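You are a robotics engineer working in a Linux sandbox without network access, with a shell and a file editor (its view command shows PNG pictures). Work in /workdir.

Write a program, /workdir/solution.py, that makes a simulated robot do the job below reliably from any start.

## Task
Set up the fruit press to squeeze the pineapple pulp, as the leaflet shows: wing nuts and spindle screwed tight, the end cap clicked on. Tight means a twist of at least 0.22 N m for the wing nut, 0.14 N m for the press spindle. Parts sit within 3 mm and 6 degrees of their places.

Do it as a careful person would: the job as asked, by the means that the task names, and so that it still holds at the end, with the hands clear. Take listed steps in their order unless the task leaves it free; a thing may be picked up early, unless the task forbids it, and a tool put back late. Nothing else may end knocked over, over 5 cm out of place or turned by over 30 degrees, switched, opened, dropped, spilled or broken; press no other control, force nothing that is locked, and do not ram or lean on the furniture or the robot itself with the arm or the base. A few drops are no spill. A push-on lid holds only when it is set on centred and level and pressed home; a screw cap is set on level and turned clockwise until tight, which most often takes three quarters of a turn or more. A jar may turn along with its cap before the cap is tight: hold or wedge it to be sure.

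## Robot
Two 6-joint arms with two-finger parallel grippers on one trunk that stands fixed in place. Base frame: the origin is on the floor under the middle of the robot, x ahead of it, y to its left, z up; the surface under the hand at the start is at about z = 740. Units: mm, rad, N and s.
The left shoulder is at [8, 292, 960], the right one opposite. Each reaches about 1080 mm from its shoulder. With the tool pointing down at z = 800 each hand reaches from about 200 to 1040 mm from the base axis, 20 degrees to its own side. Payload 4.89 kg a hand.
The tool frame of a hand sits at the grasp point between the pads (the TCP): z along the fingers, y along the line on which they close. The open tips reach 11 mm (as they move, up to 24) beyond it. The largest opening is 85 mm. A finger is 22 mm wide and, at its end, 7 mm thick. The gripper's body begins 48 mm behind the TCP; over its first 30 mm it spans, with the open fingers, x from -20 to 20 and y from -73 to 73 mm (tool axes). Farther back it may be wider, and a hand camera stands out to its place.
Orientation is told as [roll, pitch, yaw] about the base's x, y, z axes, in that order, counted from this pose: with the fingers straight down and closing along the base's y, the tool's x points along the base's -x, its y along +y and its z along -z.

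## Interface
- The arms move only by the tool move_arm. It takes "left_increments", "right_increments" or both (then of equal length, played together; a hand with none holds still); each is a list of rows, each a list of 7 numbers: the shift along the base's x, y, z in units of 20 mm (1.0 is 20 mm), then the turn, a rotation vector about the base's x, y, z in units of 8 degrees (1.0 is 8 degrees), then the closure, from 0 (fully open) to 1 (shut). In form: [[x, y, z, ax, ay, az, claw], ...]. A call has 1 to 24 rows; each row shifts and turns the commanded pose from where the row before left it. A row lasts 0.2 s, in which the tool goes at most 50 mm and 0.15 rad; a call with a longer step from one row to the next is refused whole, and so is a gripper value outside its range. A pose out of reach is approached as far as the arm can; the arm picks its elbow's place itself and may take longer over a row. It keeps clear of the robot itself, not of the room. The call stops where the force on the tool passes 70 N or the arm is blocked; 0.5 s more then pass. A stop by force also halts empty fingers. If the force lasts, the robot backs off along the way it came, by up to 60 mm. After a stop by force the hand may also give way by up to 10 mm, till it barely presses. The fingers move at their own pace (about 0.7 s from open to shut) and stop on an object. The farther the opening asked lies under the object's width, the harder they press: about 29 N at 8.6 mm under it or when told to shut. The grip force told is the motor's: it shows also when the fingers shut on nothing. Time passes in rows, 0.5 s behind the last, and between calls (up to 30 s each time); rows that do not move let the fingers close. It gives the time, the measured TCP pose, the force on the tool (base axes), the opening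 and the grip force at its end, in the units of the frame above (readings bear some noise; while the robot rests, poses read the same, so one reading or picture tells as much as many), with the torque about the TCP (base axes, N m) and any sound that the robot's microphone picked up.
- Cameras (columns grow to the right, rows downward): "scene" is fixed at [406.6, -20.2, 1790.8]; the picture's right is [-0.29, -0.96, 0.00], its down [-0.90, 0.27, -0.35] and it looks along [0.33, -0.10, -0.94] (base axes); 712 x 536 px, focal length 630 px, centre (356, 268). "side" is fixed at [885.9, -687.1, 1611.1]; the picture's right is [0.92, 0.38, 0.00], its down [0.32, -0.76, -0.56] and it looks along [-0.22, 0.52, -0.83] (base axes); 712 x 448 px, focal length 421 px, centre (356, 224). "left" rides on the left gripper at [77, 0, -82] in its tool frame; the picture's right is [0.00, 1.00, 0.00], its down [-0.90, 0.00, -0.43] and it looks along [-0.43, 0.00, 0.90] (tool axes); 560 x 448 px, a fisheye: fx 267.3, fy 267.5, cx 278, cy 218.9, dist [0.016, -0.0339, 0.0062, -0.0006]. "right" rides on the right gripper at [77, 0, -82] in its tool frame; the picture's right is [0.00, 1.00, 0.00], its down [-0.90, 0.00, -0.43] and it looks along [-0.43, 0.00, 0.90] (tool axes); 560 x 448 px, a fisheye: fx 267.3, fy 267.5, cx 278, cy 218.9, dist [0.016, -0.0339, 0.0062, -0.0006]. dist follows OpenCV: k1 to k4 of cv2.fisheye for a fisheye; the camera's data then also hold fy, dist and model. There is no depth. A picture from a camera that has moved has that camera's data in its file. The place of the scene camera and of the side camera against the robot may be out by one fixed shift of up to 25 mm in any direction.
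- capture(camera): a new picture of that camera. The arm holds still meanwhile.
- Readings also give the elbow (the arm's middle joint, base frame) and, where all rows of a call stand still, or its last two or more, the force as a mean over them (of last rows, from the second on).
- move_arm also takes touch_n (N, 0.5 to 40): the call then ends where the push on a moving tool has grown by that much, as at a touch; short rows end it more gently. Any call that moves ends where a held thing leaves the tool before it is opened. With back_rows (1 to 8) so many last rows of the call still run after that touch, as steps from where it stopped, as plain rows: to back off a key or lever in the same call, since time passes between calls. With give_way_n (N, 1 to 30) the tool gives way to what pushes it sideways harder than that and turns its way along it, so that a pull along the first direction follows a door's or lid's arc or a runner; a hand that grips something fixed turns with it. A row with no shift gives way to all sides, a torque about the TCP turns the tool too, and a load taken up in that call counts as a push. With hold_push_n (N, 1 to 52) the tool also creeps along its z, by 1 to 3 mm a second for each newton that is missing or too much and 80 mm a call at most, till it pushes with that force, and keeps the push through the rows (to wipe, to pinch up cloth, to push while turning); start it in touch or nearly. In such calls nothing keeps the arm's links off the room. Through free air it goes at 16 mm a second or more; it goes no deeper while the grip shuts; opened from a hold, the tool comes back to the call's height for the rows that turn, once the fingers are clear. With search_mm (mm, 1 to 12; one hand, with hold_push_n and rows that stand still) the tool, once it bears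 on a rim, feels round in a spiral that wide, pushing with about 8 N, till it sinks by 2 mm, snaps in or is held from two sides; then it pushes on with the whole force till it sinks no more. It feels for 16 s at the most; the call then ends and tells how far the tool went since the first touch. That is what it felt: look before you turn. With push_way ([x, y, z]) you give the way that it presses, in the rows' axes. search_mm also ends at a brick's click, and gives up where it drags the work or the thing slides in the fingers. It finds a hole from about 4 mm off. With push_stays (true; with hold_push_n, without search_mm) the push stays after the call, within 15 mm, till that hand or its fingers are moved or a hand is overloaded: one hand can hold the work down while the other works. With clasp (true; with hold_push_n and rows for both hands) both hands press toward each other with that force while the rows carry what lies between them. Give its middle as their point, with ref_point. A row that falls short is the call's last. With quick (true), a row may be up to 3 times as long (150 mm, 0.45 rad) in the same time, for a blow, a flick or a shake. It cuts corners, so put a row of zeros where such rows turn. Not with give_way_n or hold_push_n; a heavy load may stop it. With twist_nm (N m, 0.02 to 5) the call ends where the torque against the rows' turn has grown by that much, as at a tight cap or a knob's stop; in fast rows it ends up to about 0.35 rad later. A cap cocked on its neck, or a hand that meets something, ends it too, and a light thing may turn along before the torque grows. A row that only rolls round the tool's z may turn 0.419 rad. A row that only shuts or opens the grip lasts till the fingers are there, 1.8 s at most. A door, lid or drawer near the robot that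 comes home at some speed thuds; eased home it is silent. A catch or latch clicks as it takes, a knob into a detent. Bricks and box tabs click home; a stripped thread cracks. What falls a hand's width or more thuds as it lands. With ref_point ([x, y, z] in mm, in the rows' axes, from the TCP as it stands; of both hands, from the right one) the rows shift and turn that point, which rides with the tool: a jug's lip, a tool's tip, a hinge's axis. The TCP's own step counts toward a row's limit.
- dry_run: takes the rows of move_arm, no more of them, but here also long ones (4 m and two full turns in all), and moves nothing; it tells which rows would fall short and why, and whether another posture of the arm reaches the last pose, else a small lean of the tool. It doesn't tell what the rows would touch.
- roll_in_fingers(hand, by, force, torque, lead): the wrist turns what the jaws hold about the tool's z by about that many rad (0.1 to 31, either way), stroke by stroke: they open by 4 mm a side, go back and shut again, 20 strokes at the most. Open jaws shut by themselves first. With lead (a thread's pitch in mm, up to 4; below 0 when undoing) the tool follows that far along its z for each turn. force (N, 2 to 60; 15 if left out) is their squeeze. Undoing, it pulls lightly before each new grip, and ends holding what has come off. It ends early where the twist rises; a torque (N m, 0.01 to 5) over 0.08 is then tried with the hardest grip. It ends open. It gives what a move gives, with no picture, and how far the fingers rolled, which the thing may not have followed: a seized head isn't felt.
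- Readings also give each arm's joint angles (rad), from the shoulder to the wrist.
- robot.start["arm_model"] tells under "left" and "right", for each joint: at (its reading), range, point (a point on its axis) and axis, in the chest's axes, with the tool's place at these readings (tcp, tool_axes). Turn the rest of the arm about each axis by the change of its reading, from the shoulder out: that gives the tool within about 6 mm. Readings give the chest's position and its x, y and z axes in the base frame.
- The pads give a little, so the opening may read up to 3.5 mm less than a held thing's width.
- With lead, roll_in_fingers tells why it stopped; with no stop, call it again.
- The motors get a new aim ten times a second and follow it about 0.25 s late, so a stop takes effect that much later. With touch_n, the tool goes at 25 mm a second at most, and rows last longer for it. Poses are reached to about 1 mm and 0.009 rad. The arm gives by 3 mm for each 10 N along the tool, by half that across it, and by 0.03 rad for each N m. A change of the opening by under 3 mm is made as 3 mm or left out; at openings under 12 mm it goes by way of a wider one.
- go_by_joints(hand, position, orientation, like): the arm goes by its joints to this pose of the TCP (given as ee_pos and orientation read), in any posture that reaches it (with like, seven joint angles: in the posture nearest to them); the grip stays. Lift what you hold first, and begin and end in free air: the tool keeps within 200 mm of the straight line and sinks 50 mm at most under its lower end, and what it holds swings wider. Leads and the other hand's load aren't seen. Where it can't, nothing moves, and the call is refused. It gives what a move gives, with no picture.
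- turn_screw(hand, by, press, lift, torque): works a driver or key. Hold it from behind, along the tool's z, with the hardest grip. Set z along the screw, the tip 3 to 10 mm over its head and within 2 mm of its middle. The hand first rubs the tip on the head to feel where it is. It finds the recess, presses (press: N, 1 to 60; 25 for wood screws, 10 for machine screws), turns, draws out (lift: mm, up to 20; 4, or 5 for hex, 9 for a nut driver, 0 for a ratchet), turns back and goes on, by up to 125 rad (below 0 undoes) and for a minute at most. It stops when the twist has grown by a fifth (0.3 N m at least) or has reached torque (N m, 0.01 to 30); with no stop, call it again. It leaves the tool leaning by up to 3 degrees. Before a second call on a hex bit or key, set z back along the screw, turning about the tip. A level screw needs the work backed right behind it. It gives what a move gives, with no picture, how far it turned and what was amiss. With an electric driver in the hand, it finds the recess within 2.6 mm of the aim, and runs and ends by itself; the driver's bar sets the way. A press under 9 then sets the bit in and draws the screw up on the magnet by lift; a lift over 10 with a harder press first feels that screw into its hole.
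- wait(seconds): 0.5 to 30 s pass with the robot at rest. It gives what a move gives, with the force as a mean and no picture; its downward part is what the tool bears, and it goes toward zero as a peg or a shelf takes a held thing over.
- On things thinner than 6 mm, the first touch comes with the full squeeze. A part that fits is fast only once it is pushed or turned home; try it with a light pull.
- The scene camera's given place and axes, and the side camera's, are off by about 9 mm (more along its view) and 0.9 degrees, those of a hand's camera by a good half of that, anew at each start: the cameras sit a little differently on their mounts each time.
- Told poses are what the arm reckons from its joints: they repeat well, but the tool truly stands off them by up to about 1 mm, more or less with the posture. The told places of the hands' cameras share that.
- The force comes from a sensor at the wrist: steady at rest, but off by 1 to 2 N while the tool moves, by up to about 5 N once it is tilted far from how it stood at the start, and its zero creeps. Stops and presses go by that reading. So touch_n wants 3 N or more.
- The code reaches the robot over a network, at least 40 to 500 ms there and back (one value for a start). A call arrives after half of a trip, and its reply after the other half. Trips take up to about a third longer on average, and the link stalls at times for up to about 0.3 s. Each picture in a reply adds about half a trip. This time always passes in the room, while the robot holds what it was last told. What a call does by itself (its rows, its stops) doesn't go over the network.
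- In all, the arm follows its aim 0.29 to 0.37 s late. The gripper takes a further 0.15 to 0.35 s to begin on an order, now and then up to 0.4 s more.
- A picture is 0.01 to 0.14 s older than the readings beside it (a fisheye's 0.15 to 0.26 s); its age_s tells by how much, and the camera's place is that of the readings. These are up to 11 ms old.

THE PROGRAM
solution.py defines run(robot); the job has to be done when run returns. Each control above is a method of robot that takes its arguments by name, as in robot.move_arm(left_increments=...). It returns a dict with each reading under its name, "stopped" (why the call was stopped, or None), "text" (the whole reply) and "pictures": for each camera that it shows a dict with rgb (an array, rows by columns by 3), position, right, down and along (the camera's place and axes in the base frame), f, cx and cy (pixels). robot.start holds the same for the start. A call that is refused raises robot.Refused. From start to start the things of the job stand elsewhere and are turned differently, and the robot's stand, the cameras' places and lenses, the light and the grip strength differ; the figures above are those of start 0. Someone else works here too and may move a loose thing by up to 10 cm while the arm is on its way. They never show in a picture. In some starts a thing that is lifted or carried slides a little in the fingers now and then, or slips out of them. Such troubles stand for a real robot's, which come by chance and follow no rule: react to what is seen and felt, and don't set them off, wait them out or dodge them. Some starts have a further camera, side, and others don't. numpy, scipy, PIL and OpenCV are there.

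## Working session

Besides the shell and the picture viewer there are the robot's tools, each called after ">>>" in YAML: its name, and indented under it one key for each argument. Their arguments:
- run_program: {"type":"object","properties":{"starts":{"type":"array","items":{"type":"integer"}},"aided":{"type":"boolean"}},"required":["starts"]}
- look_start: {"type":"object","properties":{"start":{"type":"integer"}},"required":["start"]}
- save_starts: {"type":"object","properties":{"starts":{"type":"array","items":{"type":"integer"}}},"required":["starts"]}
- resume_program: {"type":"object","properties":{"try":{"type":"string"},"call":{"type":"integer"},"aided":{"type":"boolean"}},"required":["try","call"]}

Start 0 reads:
t: 0.0
left_ee_pos: [555.4, 73.9, 1081.4]
left_orientation: [0.0, 0.0, 0.0]
left_ft_force: [0.0, 0.0, 0.0]
left_moment: [0.0, 0.0, 0.0]
left_opening: 85.1
left_finger_force: 0.0
left_joint angles: [0.386, 0.239, 0.0, 1.459, 1.696, 1.571, 0.386]
left_elbow: [149.8, 376.0, 1372.9]
right_ee_pos: [509.2, -446.1, 1090.1]
right_orientation: [0.0, 0.0, 0.0]
right_ft_force: [0.0, 0.0, 0.0]
right_moment: [0.0, 0.0, 0.0]
right_opening: 85.1
right_finger_force: 0.0
right_joint angles: [-0.36, -0.141, 0.0, 1.836, 1.695, 1.571, -0.36]
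right_elbow: [7.1, -391.9, 1380.9]
chest position: [-0.1, -0.1, 959.9]
chest axes: [[1.0, 0.0, 0.0], [0.0, 1.0, 0.0], [0.0, 0.0, 1.0]]
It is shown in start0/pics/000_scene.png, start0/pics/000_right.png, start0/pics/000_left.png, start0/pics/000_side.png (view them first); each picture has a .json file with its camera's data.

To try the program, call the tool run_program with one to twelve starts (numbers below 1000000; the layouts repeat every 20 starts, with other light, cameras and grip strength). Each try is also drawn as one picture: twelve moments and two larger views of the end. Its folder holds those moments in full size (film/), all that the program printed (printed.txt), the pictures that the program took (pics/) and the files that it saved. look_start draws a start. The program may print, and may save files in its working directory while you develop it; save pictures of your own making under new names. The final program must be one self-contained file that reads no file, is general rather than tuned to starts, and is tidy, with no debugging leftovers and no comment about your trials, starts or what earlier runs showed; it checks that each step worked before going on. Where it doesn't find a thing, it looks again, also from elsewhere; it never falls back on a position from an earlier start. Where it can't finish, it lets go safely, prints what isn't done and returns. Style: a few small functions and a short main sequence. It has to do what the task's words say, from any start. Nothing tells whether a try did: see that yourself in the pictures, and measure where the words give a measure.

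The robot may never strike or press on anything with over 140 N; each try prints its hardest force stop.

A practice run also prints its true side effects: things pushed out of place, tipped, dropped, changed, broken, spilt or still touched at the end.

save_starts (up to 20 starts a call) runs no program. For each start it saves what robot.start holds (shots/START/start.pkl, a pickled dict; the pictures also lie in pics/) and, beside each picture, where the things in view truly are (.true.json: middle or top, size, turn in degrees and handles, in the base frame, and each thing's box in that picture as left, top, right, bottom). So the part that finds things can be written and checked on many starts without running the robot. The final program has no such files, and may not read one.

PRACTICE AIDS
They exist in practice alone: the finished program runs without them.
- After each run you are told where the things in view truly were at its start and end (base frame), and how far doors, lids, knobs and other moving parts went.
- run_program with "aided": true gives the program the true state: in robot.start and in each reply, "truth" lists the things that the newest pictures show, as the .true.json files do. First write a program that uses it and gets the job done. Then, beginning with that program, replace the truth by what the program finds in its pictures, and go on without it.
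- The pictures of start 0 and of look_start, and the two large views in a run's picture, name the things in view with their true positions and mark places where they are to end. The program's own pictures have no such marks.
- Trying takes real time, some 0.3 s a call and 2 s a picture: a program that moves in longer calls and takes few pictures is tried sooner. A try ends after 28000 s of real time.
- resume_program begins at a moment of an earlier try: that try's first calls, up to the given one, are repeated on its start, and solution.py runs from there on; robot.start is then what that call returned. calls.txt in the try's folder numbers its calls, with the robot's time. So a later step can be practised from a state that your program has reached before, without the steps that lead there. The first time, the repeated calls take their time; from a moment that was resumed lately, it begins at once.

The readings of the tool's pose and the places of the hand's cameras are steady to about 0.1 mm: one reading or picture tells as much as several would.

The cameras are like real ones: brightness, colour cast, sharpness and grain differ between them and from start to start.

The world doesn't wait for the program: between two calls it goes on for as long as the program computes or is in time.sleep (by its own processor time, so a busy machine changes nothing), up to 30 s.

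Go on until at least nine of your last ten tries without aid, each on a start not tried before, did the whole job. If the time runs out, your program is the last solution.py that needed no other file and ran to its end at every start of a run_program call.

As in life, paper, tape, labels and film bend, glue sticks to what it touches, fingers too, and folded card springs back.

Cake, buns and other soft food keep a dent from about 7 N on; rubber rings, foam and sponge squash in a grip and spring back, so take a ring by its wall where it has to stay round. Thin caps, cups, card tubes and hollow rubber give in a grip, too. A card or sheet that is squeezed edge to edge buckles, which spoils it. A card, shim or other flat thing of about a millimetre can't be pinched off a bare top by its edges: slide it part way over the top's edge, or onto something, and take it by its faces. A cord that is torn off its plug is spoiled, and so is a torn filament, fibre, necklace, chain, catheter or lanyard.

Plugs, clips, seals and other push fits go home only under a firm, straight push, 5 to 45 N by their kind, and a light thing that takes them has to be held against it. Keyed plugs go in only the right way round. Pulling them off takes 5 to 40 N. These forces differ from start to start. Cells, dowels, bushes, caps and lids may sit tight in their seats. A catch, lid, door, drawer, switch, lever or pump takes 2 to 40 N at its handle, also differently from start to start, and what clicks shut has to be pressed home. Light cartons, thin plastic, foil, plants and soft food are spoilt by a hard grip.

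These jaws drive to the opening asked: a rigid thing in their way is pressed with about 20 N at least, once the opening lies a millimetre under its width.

```bash
cd /workdir; ls -laR . | head -50; cat start0/pics/*.json; nproc; free -g
```

```text
.:
total 16
drwxr-xr-x  4 agent agent 4096 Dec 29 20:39 .
drwxr-xr-x 22 root  root  4096 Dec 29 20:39 ..
drwxr-xr-x  2 agent agent 4096 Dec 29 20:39 pics
drwxr-xr-x  3 agent agent 4096 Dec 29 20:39 start0

./pics:
total 8
drwxr-xr-x 2 agent agent 4096 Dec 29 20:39 .
drwxr-xr-x 4 agent agent 4096 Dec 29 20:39 ..

./start0:
total 12
drwxr-xr-x 3 agent agent 4096 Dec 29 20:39 .
drwxr-xr-x 4 agent agent 4096 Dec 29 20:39 ..
drwxr-xr-x 2 agent agent 4096 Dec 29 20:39 pics

./start0/pics:
total 1676
drwxr-xr-x 2 agent agent   4096 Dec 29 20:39 .
drwxr-xr-x 3 agent agent   4096 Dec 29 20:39 ..
-rw-r--r-- 1 agent agent    270 Jan  1  1970 000_left.json
-rw-r--r-- 1 agent agent 335957 Jan  1  1970 000_left.png
-rw-r--r-- 1 agent agent    271 Jan  1  1970 000_right.json
-rw-r--r-- 1 agent agent 335885 Jan  1  1970 000_right.png
-rw-r--r-- 1 agent agent    196 Jan  1  1970 000_scene.json
-rw-r--r-- 1 agent agent 553082 Jan  1  1970 000_scene.png
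-rw-r--r-- 1 agent agent    195 Jan  1  1970 000_side.json
-rw-r--r-- 1 agent agent 454074 Jan  1  1970 000_side.png
{"position": [478.4, 74.7, 1162.6], "right": [0.0008, 1.0, -0.0003], "down": [0.9029, -0.0005, 0.4299], "along": [0.4299, -0.0006, -0.9029], "f": 267.3, "cx": 278.0, "cy": 218.9, "fy": 267.5, "dist": [0.016, -0.0339, 0.0062, -0.0006], "model": "fisheye", "age_s": 0.218}{"position": [433.1, -444.7, 1171.8], "right": [0.0012, 1.0, -0.0003], "down": [0.9026, -0.001, 0.4305], "along": [0.4305, -0.0007, -0.9026], "f": 267.3, "cx": 278.0, "cy": 218.9, "fy": 267.5, "dist": [0.016, -0.0339, 0.0062, -0.0006], "model": "fisheye", "age_s": 0.217}{"position": [406.6, -20.2, 1790.8], "right": [-0.2852, -0.9585, 0.0], "down": [-0.8988, 0.2675, -0.3472], "along": [0.3328, -0.099, -0.9378], "f": 630.5, "cx": 356.0, "cy": 268.0, "age_s": 0.124}{"position": [885.9, -687.1, 1611.1], "right": [0.9233, 0.3842, 0.0], "down": [0.318, -0.7641, -0.5613], "along": [-0.2157, 0.5183, -0.8276], "f": 421.0, "cx": 356.0, "cy": 224.0, "age_s": 0.097}2
               total        used        free      shared  buff/cache   available
Mem:               3           0           3           0           0           3
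Swap:              0           0           0
```

View /workdir/start0/pics/000_scene.png

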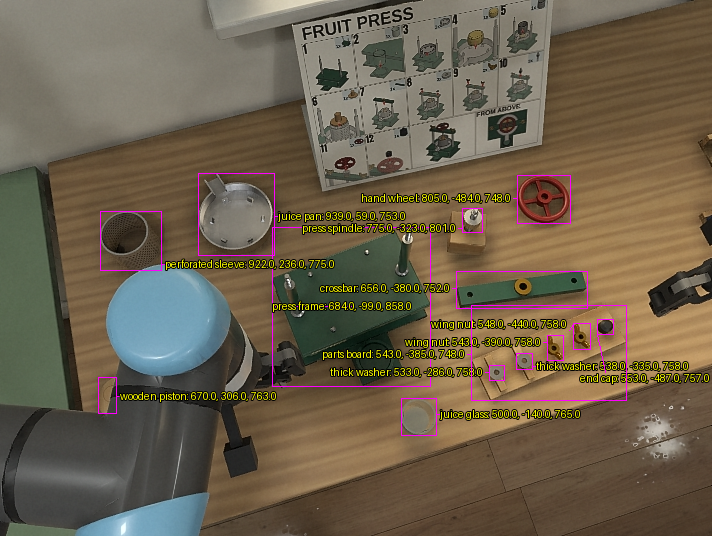

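View /workdir/start0/pics/000_right.png

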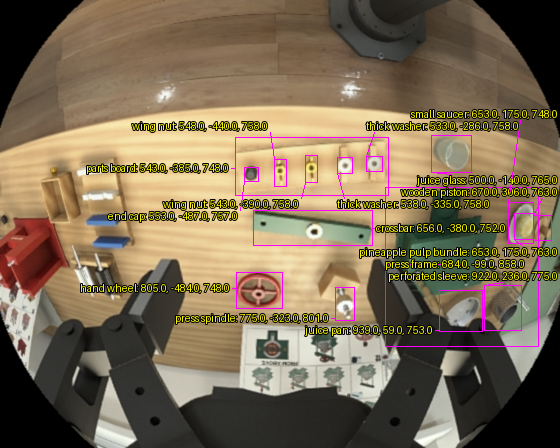

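View /workdir/start0/pics/000_left.png

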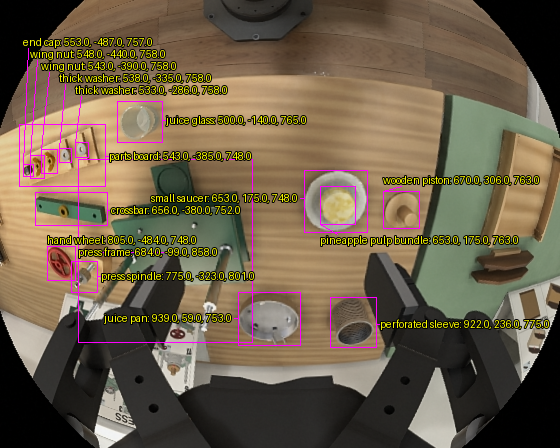

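View /workdir/start0/pics/000_side.png

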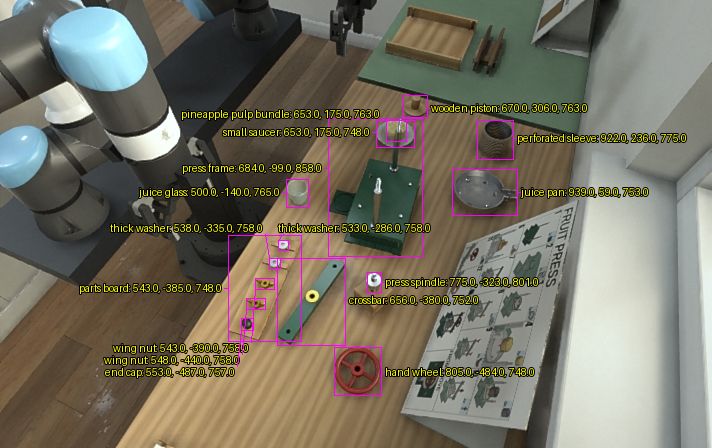

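>>> save_starts:
  starts: [0,1,2,3,4,5,6,7,8,9,10,11,12,13,14,15,16,17,18,19]

```text
shots/0: start.pkl, pics/000_scene.true.json, pics/000_right.true.json, pics/000_left.true.json, pics/000_side.true.json
shots/1: start.pkl, pics/000_scene.true.json, pics/000_right.true.json, pics/000_left.true.json, pics/000_side.true.json
shots/2: start.pkl, pics/000_scene.true.json, pics/000_right.true.json, pics/000_left.true.json, pics/000_side.true.json
shots/3: start.pkl, pics/000_scene.true.json, pics/000_right.true.json, pics/000_left.true.json, pics/000_side.true.json
shots/4: start.pkl, pics/000_scene.true.json, pics/000_right.true.json, pics/000_left.true.json, pics/000_side.true.json
shots/5: start.pkl, pics/000_scene.true.json, pics/000_right.true.json, pics/000_left.true.json, pics/000_side.true.json
shots/6: start.pkl, pics/000_scene.true.json, pics/000_right.true.json, pics/000_left.true.json, pics/000_side.true.json
shots/7: start.pkl, pics/000_scene.true.json, pics/000_right.true.json, pics/000_left.true.json, pics/000_side.true.json
shots/8: start.pkl, pics/000_scene.true.json, pics/000_right.true.json, pics/000_left.true.json, pics/000_side.true.json
shots/9: start.pkl, pics/000_scene.true.json, pics/000_right.true.json, pics/000_left.true.json, pics/000_side.true.json
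shots/10: start.pkl, pics/000_scene.true.json, pics/000_right.true.json, pics/000_left.true.json, pics/000_side.true.json
shots/11: start.pkl, pics/000_scene.true.json, pics/000_right.true.json, pics/000_left.true.json, pics/000_side.true.json
shots/12: start.pkl, pics/000_scene.true.json, pics/000_right.true.json, pics/000_left.true.json, pics/000_side.true.json
shots/13: start.pkl, pics/000_scene.true.json, pics/000_right.true.json, pics/000_left.true.json, pics/000_side.true.json
shots/14: start.pkl, pics/000_scene.true.json, pics/000_right.true.json, pics/000_left.true.json, pics/000_side.true.json
shots/15: start.pkl, pics/000_scene.true.json, pics/000_right.true.json, pics/000_left.true.json, pics/000_side.true.json
shots/16: start.pkl, pics/000_scene.true.json, pics/000_right.true.json, pics/000_left.true.json, pics/000_side.true.json
shots/17: start.pkl, pics/000_scene.true.json, pics/000_right.true.json, pics/000_left.true.json, pics/000_side.true.json
shots/18: start.pkl, pics/000_scene.true.json, pics/000_right.true.json, pics/000_left.true.json, pics/000_side.true.json
shots/19: start.pkl, pics/000_scene.true.json, pics/000_right.true.json, pics/000_left.true.json, pics/000_side.true.json
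```

```bash
cd /workdir; ls -R shots | head -40; ls pics | head; cat shots/0/pics/*scene*.true.json 2>/dev/null || find shots/0
```

```text
shots:
0
1
10
11
12
13
14
15
16
17
18
19
2
3
4
5
6
7
8
9

shots/0:
pics
start.pkl

shots/0/pics:
000_left.json
000_left.png
000_left.true.json
000_right.json
000_right.png
000_right.true.json
000_scene.json
000_scene.png
000_scene.true.json
000_side.json
000_side.png
000_side.true.json

{"time_s": 0.0, "things": [{"name": "press frame", "centre": [684.0, -99.0, 858.0], "size": [222.0, 208.0, 236.0], "yaw": -84.0, "tilt": 0, "foot_top_z": [740.0, 976.0], "box": [272, 227, 430, 386]}, {"name": "juice glass", "centre": [500.0, -140.0, 765.0], "size": [54.0, 53.0, 50.0], "yaw": -139.0, "tilt": 0, "foot_top_z": [740.0, 790.0], "box": [401, 398, 436, 435]}, {"name": "juice pan", "centre": [939.0, 59.0, 753.0], "size": [130.0, 162.0, 26.0], "yaw": 106.0, "tilt": 0, "foot_top_z": [740.0, 766.0], "box": [198, 173, 274, 255]}, {"name": "perforated sleeve", "centre": [922.0, 236.0, 775.0], "size": [80.0, 80.0, 70.0], "yaw": -169.0, "tilt": 0, "foot_top_z": [740.0, 810.0], "box": [100, 211, 161, 270]}, {"name": "pineapple pulp bundle", "centre": [653.0, 175.0, 763.0], "size": [58.0, 58.0, 36.0], "yaw": -93.0, "tilt": 0, "foot_top_z": [745.0, 781.0]}, {"name": "wooden piston", "centre": [670.0, 306.0, 763.0], "size": [71.0, 71.0, 46.0], "yaw": 176.0, "tilt": 0, "foot_top_z": [740.0, 786.0], "box": [98, 377, 116, 413]}, {"name": "crossbar", "centre": [656.0, -380.0, 752.0], "size": [216.0, 32.0, 24.0], "yaw": -99.0, "tilt": 0, "foot_top_z": [740.0, 764.0], "box": [456, 271, 587, 308]}, {"name": "thick washer", "centre": [533.0, -286.0, 758.0], "size": [24.0, 24.0, 4.0], "yaw": -84.0, "tilt": 0, "foot_top_z": [756.0, 760.0], "box": [489, 365, 504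, 380]}, {"name": "thick washer", "centre": [538.0, -335.0, 758.0], "size": [24.0, 24.0, 4.0], "yaw": -84.0, "tilt": 0, "foot_top_z": [756.0, 760.0], "box": [516, 353, 532, 369]}, {"name": "hand wheel", "centre": [805.0, -484.0, 748.0], "size": [93.0, 93.0, 16.0], "yaw": 174.0, "tilt": 0, "foot_top_z": [740.0, 756.0], "box": [517, 175, 570, 223]}, {"name": "wing nut", "centre": [543.0, -390.0, 758.0], "size": [42.0, 18.0, 21.0], "yaw": 6.0, "tilt": 0, "foot_top_z": [748.0, 769.0], "box": [547, 335, 563, 360]}, {"name": "wing nut", "centre": [548.0, -440.0, 758.0], "size": [42.0, 18.0, 21.0], "yaw": 6.0, "tilt": 0, "foot_top_z": [748.0, 769.0], "box": [573, 323, 590, 349]}, {"name": "press spindle", "centre": [775.0, -323.0, 801.0], "size": [30.0, 30.0, 112.0], "yaw": -113.0, "tilt": 0, "foot_top_z": [745.0, 857.0], "box": [462, 208, 482, 232]}, {"name": "end cap", "centre": [553.0, -487.0, 757.0], "size": [21.0, 21.0, 19.0], "yaw": -84.0, "tilt": 0, "foot_top_z": [748.0, 767.0], "box": [597, 319, 613, 334]}, {"name": "parts board", "centre": [543.0, -385.0, 748.0], "size": [250.0, 70.0, 16.0], "yaw": -84.0, "tilt": 0, "foot_top_z": [740.0, 756.0], "box": [471, 305, 626, 400]}, {"name": "small saucer", "centre": [653.0, 175.0, 748.0], "size": [110.0, 110.0, 16.0], "yaw": -93.0, "tilt": 0, "foot_top_z": [740.0, 756.0]}]}
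```

```bash
cd /workdir; cat > /tmp/a.py <<'E'
import json,glob,pickle
import numpy as np, cv2
for s in range(20):
    T={}
    for f in glob.glob(f'shots/{s}/pics/*.true.json'):
        for t in json.load(open(f))['things']:
            T[(t['name'],tuple(t['centre']))]=t
    d=pickle.load(open(f'shots/{s}/start.pkl','rb'))
    print('==',s,d['left_ee_pos'],d['right_ee_pos'],list(d['pictures']))
    for k in sorted(T):
        t=T[k];print('  ',t['name'],t['centre'],t['size'],t['yaw'],t['foot_top_z'])
    if s>3: break
print(d.keys())
print(d['arm_model'])
print(d['text'])
E
python3 /tmp/a.py; python3 -c "
import cv2
im=cv2.imread('shots/0/pics/000_scene.png')
cv2.imwrite('/tmp/l.png',cv2.resize(im[0:200,280:570],None,fx=4,fy=4,interpolation=cv2.INTER_CUBIC))
"; python3 --version; python3 -c "import cv2,scipy,numpy;print(cv2.__version__,scipy.__version__,numpy.__version__)"; pip list 2>/dev/null
```

```text
== 0 [555.4, 73.9, 1081.4] [509.2, -446.1, 1090.1] ['scene', 'right', 'left', 'side']
   crossbar [656.0, -380.0, 752.0] [216.0, 32.0, 24.0] -99.0 [740.0, 764.0]
   end cap [553.0, -487.0, 757.0] [21.0, 21.0, 19.0] -84.0 [748.0, 767.0]
   hand wheel [805.0, -484.0, 748.0] [93.0, 93.0, 16.0] 174.0 [740.0, 756.0]
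   juice glass [500.0, -140.0, 765.0] [54.0, 53.0, 50.0] -139.0 [740.0, 790.0]
   juice pan [939.0, 59.0, 753.0] [130.0, 162.0, 26.0] 106.0 [740.0, 766.0]
   parts board [543.0, -385.0, 748.0] [250.0, 70.0, 16.0] -84.0 [740.0, 756.0]
   perforated sleeve [922.0, 236.0, 775.0] [80.0, 80.0, 70.0] -169.0 [740.0, 810.0]
   pineapple pulp bundle [653.0, 175.0, 763.0] [58.0, 58.0, 36.0] -93.0 [745.0, 781.0]
   press frame [684.0, -99.0, 858.0] [222.0, 208.0, 236.0] -84.0 [740.0, 976.0]
   press spindle [775.0, -323.0, 801.0] [30.0, 30.0, 112.0] -113.0 [745.0, 857.0]
   small saucer [653.0, 175.0, 748.0] [110.0, 110.0, 16.0] -93.0 [740.0, 756.0]
   thick washer [533.0, -286.0, 758.0] [24.0, 24.0, 4.0] -84.0 [756.0, 760.0]
   thick washer [538.0, -335.0, 758.0] [24.0, 24.0, 4.0] -84.0 [756.0, 760.0]
   wing nut [543.0, -390.0, 758.0] [42.0, 18.0, 21.0] 6.0 [748.0, 769.0]
   wing nut [548.0, -440.0, 758.0] [42.0, 18.0, 21.0] 6.0 [748.0, 769.0]
   wooden piston [670.0, 306.0, 763.0] [71.0, 71.0, 46.0] 176.0 [740.0, 786.0]
== 1 [655.4, 194.9, 1045.2] [622.4, -365.6, 1038.2] ['scene', 'right', 'left', 'side']
   crossbar [486.0, -367.0, 752.0] [216.0, 32.0, 24.0] 85.0 [740.0, 764.0]
   end cap [582.0, -422.0, 757.0] [21.0, 21.0, 19.0] -85.0 [748.0, 767.0]
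   hand wheel [729.0, -401.0, 748.0] [93.0, 93.0, 16.0] -121.0 [740.0, 756.0]
   juice glass [505.0, 167.0, 765.0] [54.0, 53.0, 50.0] 93.0 [740.0, 790.0]
   juice pan [812.0, 241.0, 753.0] [130.0, 162.0, 26.0] -64.0 [740.0, 766.0]
   parts board [573.0, -320.0, 748.0] [250.0, 70.0, 16.0] -85.0 [740.0, 756.0]
   perforated sleeve [755.0, 413.0, 775.0] [80.0, 80.0, 70.0] -10.0 [740.0, 810.0]
   pineapple pulp bundle [531.0, 283.0, 763.0] [58.0, 58.0, 36.0] -96.0 [745.0, 781.0]
   press frame [661.0, 0.0, 858.0] [222.0, 208.0, 236.0] -89.0 [740.0, 976.0]
   press spindle [719.0, -194.0, 801.0] [30.0, 30.0, 112.0] -115.0 [745.0, 857.0]
   small saucer [531.0, 283.0, 748.0] [110.0, 110.0, 16.0] -96.0 [740.0, 756.0]
   thick washer [563.0, -221.0, 758.0] [24.0, 24.0, 4.0] -85.0 [756.0, 760.0]
   thick washer [568.0, -270.0, 758.0] [24.0, 24.0, 4.0] -85.0 [756.0, 760.0]
   wing nut [573.0, -325.0, 758.0] [42.0, 18.0, 21.0] 5.0 [748.0, 769.0]
   wing nut [578.0, -375.0, 758.0] [42.0, 18.0, 21.0] 5.0 [748.0, 769.0]
   wooden piston [594.0, 404.0, 763.0] [71.0, 71.0, 46.0] -96.0 [740.0, 786.0]
== 2 [556.0, 70.7, 1107.3] [469.0, -411.7, 1058.0] ['scene', 'right', 'left', 'side']
   crossbar [617.0, -427.0, 752.0] [216.0, 32.0, 24.0] -95.0 [740.0, 764.0]
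   end cap [511.0, -537.0, 757.0] [21.0, 21.0, 19.0] -96.0 [748.0, 767.0]
   hand wheel [785.0, -495.0, 748.0] [93.0, 93.0, 16.0] -105.0 [740.0, 756.0]
   juice glass [469.0, -66.0, 765.0] [54.0, 53.0, 50.0] -124.0 [740.0, 790.0]
   juice pan [715.0, 81.0, 753.0] [130.0, 162.0, 26.0] 167.0 [740.0, 766.0]
   parts board [522.0, -436.0, 748.0] [250.0, 70.0, 16.0] -96.0 [740.0, 756.0]
   perforated sleeve [895.0, 186.0, 775.0] [80.0, 80.0, 70.0] -5.0 [740.0, 810.0]
   pineapple pulp bundle [510.0, 156.0, 763.0] [58.0, 58.0, 36.0] -94.0 [745.0, 781.0]
   press frame [671.0, -164.0, 858.0] [222.0, 208.0, 236.0] -95.0 [740.0, 976.0]
   press spindle [734.0, -340.0, 801.0] [30.0, 30.0, 112.0] -79.0 [745.0, 857.0]
   small saucer [510.0, 156.0, 748.0] [110.0, 110.0, 16.0] -94.0 [740.0, 756.0]
   thick washer [528.0, -386.0, 758.0] [24.0, 24.0, 4.0] -96.0 [756.0, 760.0]
   thick washer [533.0, -336.0, 758.0] [24.0, 24.0, 4.0] -96.0 [756.0, 760.0]
   wing nut [516.0, -490.0, 758.0] [42.0, 18.0, 21.0] -6.0 [748.0, 769.0]
   wing nut [521.0, -441.0, 758.0] [42.0, 18.0, 21.0] -6.0 [748.0, 769.0]
   wooden piston [717.0, 233.0, 763.0] [71.0, 71.0, 46.0] -169.0 [740.0, 786.0]
== 3 [472.4, 42.1, 1124.2] [456.2, -462.8, 1097.5] ['scene', 'right', 'left', 'side']
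   crossbar [618.0, -441.0, 752.0] [216.0, 32.0, 24.0] -94.0 [740.0, 764.0]
   end cap [511.0, -557.0, 757.0] [21.0, 21.0, 19.0] -88.0 [748.0, 767.0]
   hand wheel [730.0, -533.0, 748.0] [93.0, 93.0, 16.0] 130.0 [740.0, 756.0]
   juice glass [469.0, -266.0, 765.0] [54.0, 53.0, 50.0] 69.0 [740.0, 790.0]
   juice pan [701.0, 83.0, 753.0] [130.0, 162.0, 26.0] -103.0 [740.0, 766.0]
   parts board [508.0, -455.0, 748.0] [250.0, 70.0, 16.0] -88.0 [740.0, 756.0]
   perforated sleeve [756.0, 239.0, 775.0] [80.0, 80.0, 70.0] -55.0 [740.0, 810.0]
   pineapple pulp bundle [491.0, 98.0, 763.0] [58.0, 58.0, 36.0] -91.0 [745.0, 781.0]
   press frame [647.0, -149.0, 858.0] [222.0, 208.0, 236.0] 102.0 [740.0, 976.0]
   press spindle [717.0, -364.0, 801.0] [30.0, 30.0, 112.0] -76.0 [745.0, 857.0]
   small saucer [491.0, 98.0, 748.0] [110.0, 110.0, 16.0] -91.0 [740.0, 756.0]
   thick washer [505.0, -355.0, 758.0] [24.0, 24.0, 4.0] -88.0 [756.0, 760.0]
   thick washer [506.0, -405.0, 758.0] [24.0, 24.0, 4.0] -88.0 [756.0, 760.0]
   wing nut [508.0, -460.0, 758.0] [42.0, 18.0, 21.0] 2.0 [748.0, 769.0]
   wing nut [509.0, -510.0, 758.0] [42.0, 18.0, 21.0] 2.0 [748.0, 769.0]
   wooden piston [637.0, 248.0, 763.0] [71.0, 71.0, 46.0] -78.0 [740.0, 786.0]
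== 4 [541.7, 144.1, 1118.0] [663.7, -348.1, 1066.3] ['scene', 'right', 'left', 'side']
   crossbar [612.0, -331.0, 752.0] [216.0, 32.0, 24.0] -89.0 [740.0, 764.0]
   end cap [515.0, -485.0, 757.0] [21.0, 21.0, 19.0] -93.0 [748.0, 767.0]
   hand wheel [710.0, -455.0, 748.0] [93.0, 93.0, 16.0] 176.0 [740.0, 756.0]
   juice glass [656.0, 155.0, 765.0] [54.0, 53.0, 50.0] 103.0 [740.0, 790.0]
   juice pan [806.0, 188.0, 753.0] [130.0, 162.0, 26.0] -113.0 [740.0, 766.0]
   leaflet [928.0, -298.0, 873.0] [420.0, 193.0, 265.0] -78.0 [740.0, 1005.0]
   parts board [521.0, -384.0, 748.0] [250.0, 70.0, 16.0] -93.0 [740.0, 756.0]
   perforated sleeve [766.0, 348.0, 775.0] [80.0, 80.0, 70.0] 98.0 [740.0, 810.0]
   pineapple pulp bundle [542.0, 180.0, 763.0] [58.0, 58.0, 36.0] -100.0 [745.0, 781.0]
   press frame [544.0, -31.0, 858.0] [222.0, 208.0, 236.0] -177.0 [740.0, 976.0]
   press spindle [723.0, -124.0, 801.0] [30.0, 30.0, 112.0] -103.0 [745.0, 857.0]
   thick washer [523.0, -334.0, 758.0] [24.0, 24.0, 4.0] -93.0 [756.0, 760.0]
   thick washer [526.0, -284.0, 758.0] [24.0, 24.0, 4.0] -93.0 [756.0, 760.0]
   wing nut [518.0, -438.0, 758.0] [42.0, 18.0, 21.0] -3.0 [748.0, 769.0]
   wing nut [520.0, -389.0, 758.0] [42.0, 18.0, 21.0] -3.0 [748.0, 769.0]
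   wooden piston [597.0, 375.0, 763.0] [71.0, 71.0, 46.0] 29.0 [740.0, 786.0]
dict_keys(['stopped', 'text', 't', 'left_ee_pos', 'left_orientation', 'left_ft_force', 'left_moment', 'left_opening', 'left_finger_force', 'left_joint angles', 'left_elbow', 'right_ee_pos', 'right_orientation', 'right_ft_force', 'right_moment', 'right_opening', 'right_finger_force', 'right_joint angles', 'right_elbow', 'chest position', 'chest axes', 'pictures', 'arm_model'])
{'left': {'at': [0.27611, 0.111, 0.0, 1.51669, 1.62822, 1.5708, 0.27646], 'range': [[-2.96706, 2.96706], [-1.65806, 1.95477], [0.0, 0.0], [0.03491, 2.86234], [-1.15192, 4.76475], [-2.96706, 2.96706], [-3.05433, 3.05433]], 'point': [[60.0, 420.0, 0.0], [22.4, 287.2, 0.0], [22.4, 287.2, 0.0], [103.4, 400.4, 422.4], [479.9, 293.7, 400.0], [445.3, 171.5, 400.0], [541.6, 144.2, 300.1]], 'axis': [[0.0, 0.0, -1.0], [0.2727, 0.9621, 0.0], [0.0, 0.0, 0.0], [0.2727, 0.9621, 0.0], [-0.2727, -0.9621, 0.0], [0.9621, -0.2727, 0.0005], [-0.0004, 0.0002, 1.0]], 'slides': [False, False, False, False, False, False, False], 'tcp': [541.6, 144.2, 158.0], 'tool_axes': [[-1.0, -0.0004, -0.0004], [-0.0004, 1.0, -0.0002], [0.0004, -0.0002, -1.0]]}, 'right': {'at': [-0.10367, 0.25255, 0.0, 1.48004, 1.73276, 1.57062, -0.10332], 'range': [[-2.96706, 2.96706], [-1.65806, 1.95477], [0.0, 0.0], [0.03491, 2.86234], [-1.15192, 4.76475], [-2.96706, 2.96706], [-3.05433, 3.05433]], 'point': [[60.0, -420.0, 0.0], [74.3, -282.7, 0.0], [74.3, -282.7, 0.0], [166.4, -424.0, 411.5], [551.2, -464.1, 348.3], [564.3, -337.8, 348.3], [663.8, -348.1, 248.3]], 'axis': [[0.0, 0.0, 1.0], [0.1035, 0.9946, 0.0], [0.0, 0.0, 0.0], [0.1035, 0.9946, 0.0], [-0.1035, -0.9946, 0.0], [-0.9946, 0.1035, -0.0001], [0.0001, 0.0002, -1.0]], 'slides': [False, False, False, False, False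, False, False], 'tcp': [663.8, -348.1, 106.3], 'tool_axes': [[-1.0, 0.0005, -0.0001], [0.0005, 1.0, 0.0002], [0.0001, 0.0002, -1.0]]}}
t: 0.0
left_ee_pos: [541.7, 144.1, 1118.0]
left_orientation: [0.0, 0.0, 0.0]
left_ft_force: [0.0, 0.0, 0.0]
left_moment: [0.0, 0.0, 0.0]
left_opening: 85.1
left_finger_force: 0.1
left_joint angles: [0.276, 0.112, 0.0, 1.517, 1.628, 1.571, 0.276]
left_elbow: [103.0, 399.9, 1382.2]
right_ee_pos: [663.7, -348.1, 1066.3]
right_orientation: [0.0, 0.0, 0.0]
right_ft_force: [0.0, 0.0, 0.0]
right_moment: [0.0, 0.0, 0.0]
right_opening: 85.1
right_finger_force: 0.2
right_joint angles: [-0.103, 0.253, 0.0, 1.48, 1.733, 1.571, -0.103]
right_elbow: [166.0, -424.1, 1372.0]
chest position: [-0.0, -0.2, 960.0]
chest axes: [[1.0, 0.0, 0.0], [0.0, 1.0, 0.0], [0.0, 0.0, 1.0]]
Python 3.13.15
4.12.0 1.16.1 2.3.5
```

View /tmp/l.png

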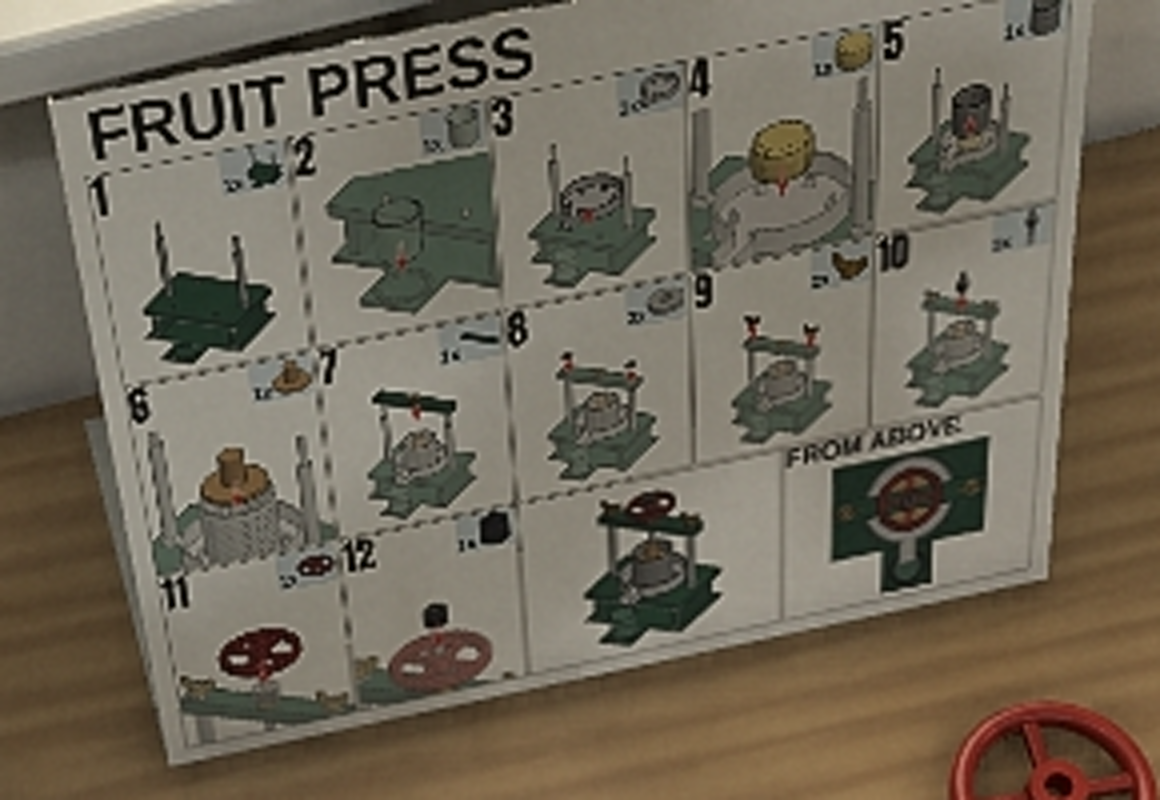

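```bash
cd /workdir; cat > /tmp/a.py <<'E'
import json,glob,pickle
import numpy as np, cv2
for k in range(0,20,4):
    ims=[cv2.imread(f'shots/{s}/pics/000_scene.png') for s in range(k,k+4)]
    print([i.shape for i in ims])
    ims=[cv2.resize(i,(712,536)) for i in ims]
    cv2.imwrite(f'/tmp/m{k}.jpg',np.vstack([np.hstack(ims[:2]),np.hstack(ims[2:])]),[1,92])
for s in range(20):
    T={}
    for f in glob.glob(f'shots/{s}/pics/*.true.json'):
        for t in json.load(open(f))['things']:
            T[(t['name'],tuple(t['centre']))]=t
    d=pickle.load(open(f'shots/{s}/start.pkl','rb'))
    print('==',s,d['left_ee_pos'],d['right_ee_pos'],d['pictures']['scene']['position'],d['pictures']['scene']['f'],d['pictures']['left']['f'])
    print(' | '.join(f"{T[k]['name'].split()[-1]} {T[k]['centre'][0]:.0f},{T[k]['centre'][1]:.0f},{T[k]['yaw']:.0f}"+(f" z{T[k]['foot_top_z'][0]:.0f}" if 'frame' in k[0] else '') for k in sorted(T) if k[0].split()[-1] not in ('nut','washer','cap')))
E
python3 /tmp/a.py
```

```text
[(536, 712, 3), (536, 712, 3), (536, 712, 3), (536, 712, 3)]
[(536, 712, 3), (536, 712, 3), (536, 712, 3), (536, 712, 3)]
[(536, 712, 3), (536, 712, 3), (536, 712, 3), (536, 712, 3)]
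[(536, 712, 3), (536, 712, 3), (536, 712, 3), (536, 712, 3)]
[(536, 712, 3), (536, 712, 3), (536, 712, 3), (536, 712, 3)]
== 0 [555.4, 73.9, 1081.4] [509.2, -446.1, 1090.1] [ 406.6  -20.2 1790.8] 630.5 267.3
crossbar 656,-380,-99 | wheel 805,-484,174 | glass 500,-140,-139 | pan 939,59,106 | board 543,-385,-84 | sleeve 922,236,-169 | bundle 653,175,-93 | frame 684,-99,-84 z740 | spindle 775,-323,-113 | saucer 653,175,-93 | piston 670,306,176
== 1 [655.4, 194.9, 1045.2] [622.4, -365.6, 1038.2] [ 421.1   90.8 1901. ] 584.6 267.3
crossbar 486,-367,85 | wheel 729,-401,-121 | glass 505,167,93 | pan 812,241,-64 | board 573,-320,-85 | sleeve 755,413,-10 | bundle 531,283,-96 | frame 661,0,-89 z740 | spindle 719,-194,-115 | saucer 531,283,-96 | piston 594,404,-96
== 2 [556.0, 70.7, 1107.3] [469.0, -411.7, 1058.0] [ 423.8  -25.2 1813.3] 627.8 267.3
crossbar 617,-427,-95 | wheel 785,-495,-105 | glass 469,-66,-124 | pan 715,81,167 | board 522,-436,-96 | sleeve 895,186,-5 | bundle 510,156,-94 | frame 671,-164,-95 z740 | spindle 734,-340,-79 | saucer 510,156,-94 | piston 717,233,-169
== 3 [472.4, 42.1, 1124.2] [456.2, -462.8, 1097.5] [ 105.6 -809.7 1428.5] 658.5 267.3
crossbar 618,-441,-94 | wheel 730,-533,130 | glass 469,-266,69 | pan 701,83,-103 | board 508,-455,-88 | sleeve 756,239,-55 | bundle 491,98,-91 | frame 647,-149,102 z740 | spindle 717,-364,-76 | saucer 491,98,-91 | piston 637,248,-78
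== 4 [541.7, 144.1, 1118.0] [663.7, -348.1, 1066.3] [ 839.3  -40.7 1850.5] 589.4 267.3
crossbar 612,-331,-89 | wheel 710,-455,176 | glass 656,155,103 | pan 806,188,-113 | leaflet 928,-298,-78 | board 521,-384,-93 | sleeve 766,348,98 | bundle 542,180,-100 | frame 544,-31,-177 z740 | spindle 723,-124,-103 | piston 597,375,29
== 5 [622.7, 179.3, 1069.5] [495.7, -338.2, 1078.3] [ 588.  -265.7 1875.8] 617.9 267.3
crossbar 709,-362,-75 | wheel 839,-429,97 | glass 680,103,58 | pan 823,129,-94 | board 572,-393,-92 | sleeve 779,277,111 | bundle 622,217,-84 | frame 721,-99,-94 z740 | spindle 841,-285,-71 | saucer 622,217,-84 | piston 568,83,62
== 6 [549.5, 108.1, 1116.4] [651.7, -435.0, 1058.0] [ 850.5  -53.5 2221.6] 736.3 267.3
crossbar 731,-383,175 | wheel 700,-545,159 | glass 529,62,62 | pan 733,121,86 | board 539,-359,-100 | sleeve 678,280,-85 | bundle 562,205,-89 | frame 733,-118,-82 z740 | spindle 675,-304,-103 | block 675,-304,-103 | piston 545,325,-90
== 7 [544.3, 132.7, 1038.6] [605.5, -439.9, 1058.1] [ 224.3 -158.  1782.4] 609.4 267.3
crossbar 556,-356,-78 | wheel 681,-402,3 | glass 400,-114,-15 | pan 624,189,0 | sleeve 771,170,24 | bundle 481,245,-97 | frame 586,-54,-87 z740 | spindle 651,-287,-113 | saucer 481,245,-97 | block 651,-287,-113 | piston 440,373,127
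== 8 [619.3, 223.5, 1085.1] [643.9, -311.4, 1026.2] [ 424.2  -99.9 1828.2] 613.0 267.3
crossbar 713,-174,-78 | wheel 757,-394,-125 | glass 546,446,-176 | pan 760,276,-93 | board 588,-200,-103 | sleeve 837,428,133 | bundle 582,299,-77 | frame 723,69,93 z740 | spindle 840,-185,-81 | saucer 582,299,-77 | piston 699,424,3
== 9 [553.5, 90.4, 1124.1] [604.9, -451.4, 1064.4] [ 462.5  -41.5 1864.9] 647.1 267.3
crossbar 778,-362,-77 | wheel 903,-533,53 | glass 589,104,60 | pan 893,158,-87 | board 628,-395,-96 | sleeve 878,291,84 | bundle 631,214,-92 | frame 812,-89,-107 z740 | spindle 890,-284,-96 | saucer 631,214,-92 | piston 732,333,-109
== 10 [547.6, 118.3, 1081.8] [613.5, -357.9, 1127.5] [ 253.6 -108.1 1845.8] 655.0 267.3
crossbar 541,-346,-97 | wheel 694,-274,125 | glass 624,233,102 | pan 784,160,-157 | leaflet 892,-331,-88 | sleeve 669,339,-126 | bundle 442,301,-107 | frame 514,4,-174 z740 | spindle 711,-127,-95 | saucer 442,301,-107 | piston 467,424,-96
== 11 [609.9, 179.2, 1074.6] [634.1, -306.5, 1084.0] [ 341.3   89.6 1834.5] 638.0 267.3
crossbar 685,-235,-98 | wheel 814,-301,1 | glass 486,-21,-12 | pan 867,233,-4 | board 500,-208,-91 | sleeve 824,419,-52 | bundle 542,278,-121 | frame 666,36,88 z740 | spindle 804,-166,-106 | saucer 542,278,-121 | piston 517,417,-96
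== 12 [620.9, 132.7, 1025.9] [534.2, -457.8, 1112.2] [ 808.9 -120.  1827. ] 592.3 267.3
crossbar 654,-445,77 | wheel 792,-445,-163 | glass 524,-63,-27 | pan 809,114,-81 | board 499,-356,-90 | sleeve 781,273,-169 | bundle 579,152,-58 | frame 721,-104,-85 z740 | spindle 794,-304,-88 | saucer 579,152,-58 | piston 599,293,-67
== 13 [551.0, 102.3, 1094.4] [504.7, -244.1, 1099.3] [ 859.6   35.9 2219.4] 736.3 267.3
crossbar 645,-259,-84 | wheel 706,-450,-154 | glass 505,-27,128 | pan 772,236,-89 | board 521,-286,-86 | sleeve 802,397,-114 | bundle 549,296,-109 | frame 685,-3,81 z740 | spindle 726,-211,-78 | saucer 549,296,-109 | piston 486,159,-126
== 14 [524.3, 198.8, 1033.1] [578.2, -288.8, 1125.1] [ 456.4   19.2 1806.2] 653.0 267.3
crossbar 749,-246,-91 | wheel 869,-269,-125 | glass 592,463,-100 | pan 857,301,-84 | board 650,-226,-93 | sleeve 789,446,162 | bundle 630,278,-91 | frame 771,58,-71 z740 | spindle 887,-158,-88 | saucer 630,279,-91 | piston 682,465,-94
== 15 [538.1, 157.8, 1061.8] [488.7, -274.0, 1129.7] [ 753.6   -8.5 1867. ] 543.1 267.3
crossbar 656,-441,-6 | wheel 672,-312,176 | glass 844,177,48 | pan 669,285,-90 | board 494,-257,-99 | sleeve 852,413,17 | bundle 474,375,-94 | frame 597,60,152 z740 | spindle 733,-185,-70 | saucer 474,375,-94 | piston 633,411,-19
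== 16 [550.8, 222.1, 1028.5] [501.2, -250.2, 1120.4] [ 497.  -202.5 1824.3] 586.0 267.3
crossbar 747,-257,-100 | wheel 862,-395,-82 | glass 608,140,171 | pan 841,253,88 | board 608,-269,-87 | sleeve 918,396,6 | bundle 661,285,-91 | frame 796,40,-85 z740 | spindle 878,-248,-99 | saucer 661,285,-91 | piston 643,410,-33
== 17 [554.9, 77.4, 1025.6] [565.3, -462.0, 1051.1] [ 336.5 -209.5 1795. ] 736.3 267.3
crossbar 651,-408,-87 | wheel 760,-442,-73 | glass 574,52,165 | pan 717,155,1 | board 517,-376,-87 | sleeve 859,-57,3 | bundle 531,190,-90 | frame 645,-105,-180 z740 | spindle 741,-280,-94 | saucer 531,190,-90 | piston 662,310,-146
== 18 [557.6, 55.6, 1049.2] [505.8, -466.6, 1101.4] [ 462.1 -321.8 1768.5] 725.7 267.3
crossbar 770,-378,-76 | wheel 888,-245,1 | glass 635,45,147 | pan 887,124,47 | board 646,-395,-88 | sleeve 900,-40,83 | bundle 665,160,-90 | frame 691,-135,-90 z740 | spindle 913,-356,-84 | saucer 665,160,-90 | piston 700,265,-90
== 19 [543.8, 134.1, 1094.8] [591.6, -271.6, 1076.0] [ 137.4   80.4 2148.5] 736.3 267.3
crossbar 530,-371,-85 | wheel 749,-337,-84 | glass 629,33,-94 | pan 857,218,-121 | board 619,-190,-94 | sleeve 929,386,87 | bundle 592,277,-110 | frame 791,-30,-90 z740 | spindle 835,-201,-83 | saucer 592,277,-110 | piston 806,372,95
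```

View /tmp/m0.jpg

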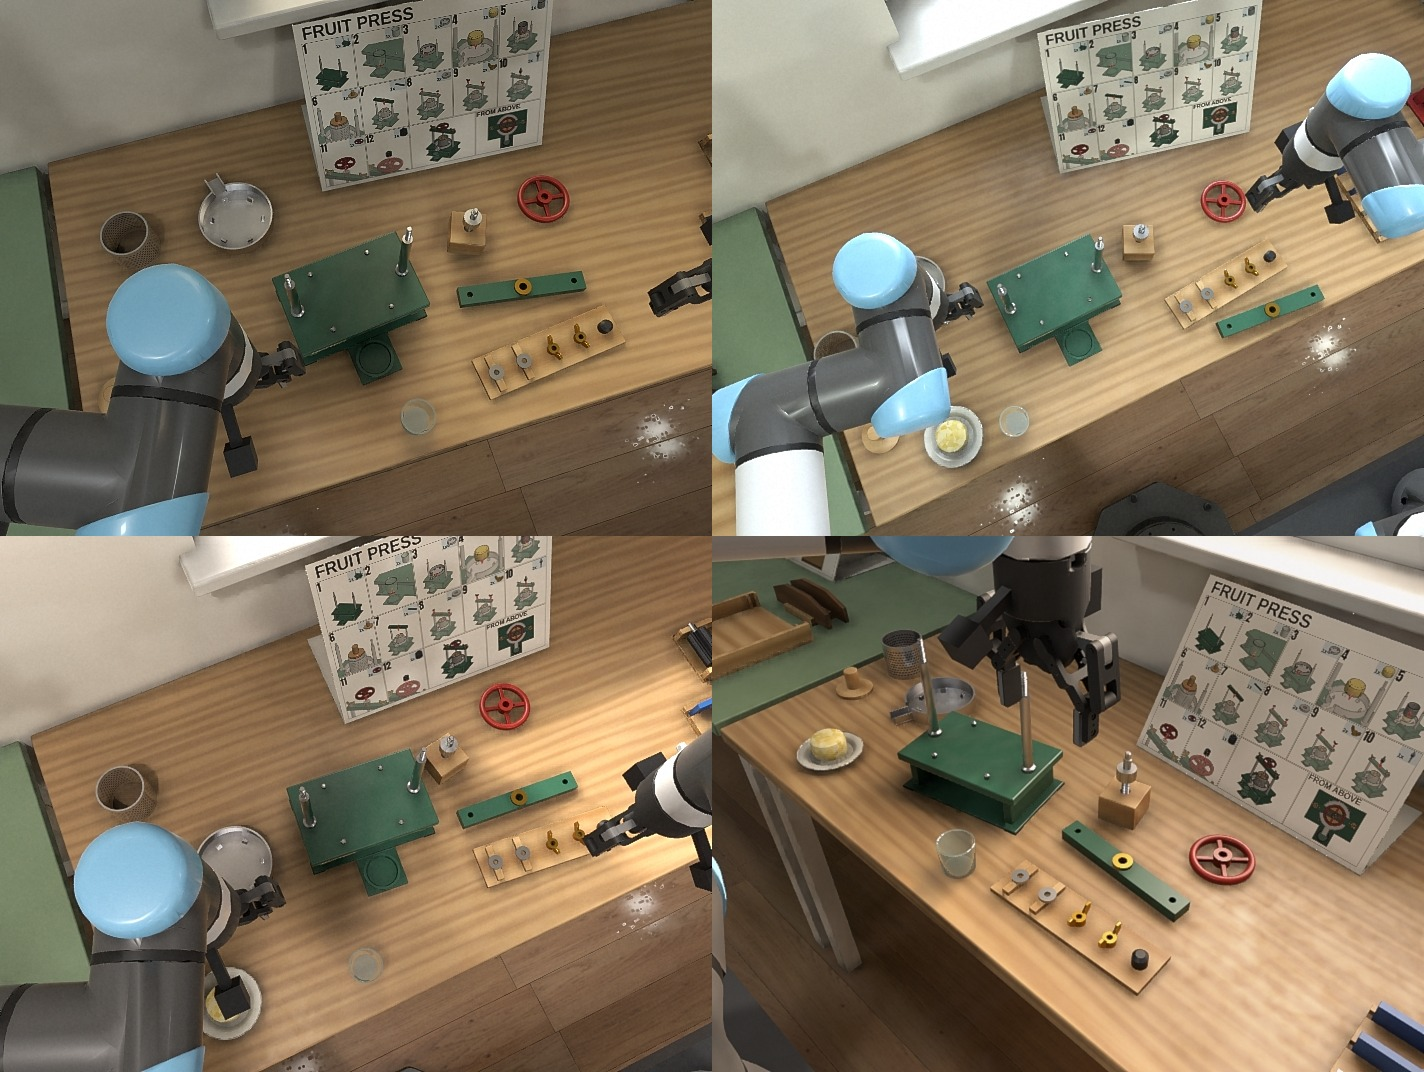

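View /tmp/m4.jpg

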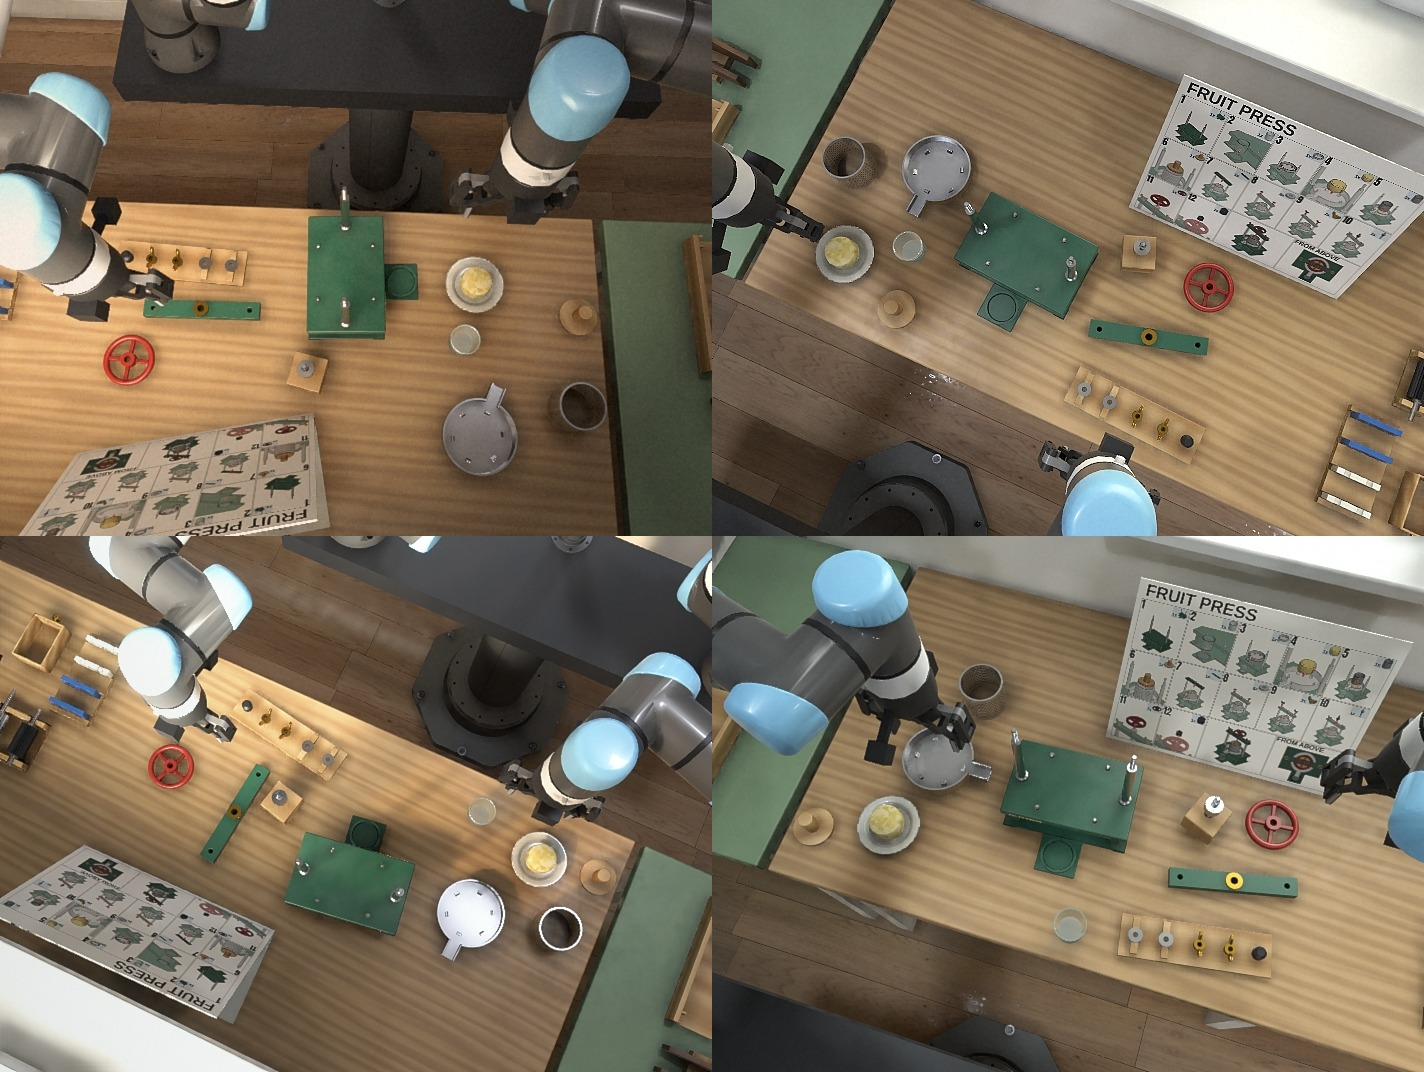

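```bash
cd /workdir; python3 -c "
import cv2,numpy as np
ims=[cv2.resize(cv2.imread(f'shots/{s}/pics/000_scene.png'),(475,357),interpolation=cv2.INTER_AREA) for s in range(8,20)]
cv2.imwrite('/tmp/m8.jpg',np.vstack([np.hstack(ims[i:i+3]) for i in range(0,12,3)]),[1,92])
"
```

```text
(no output)
```

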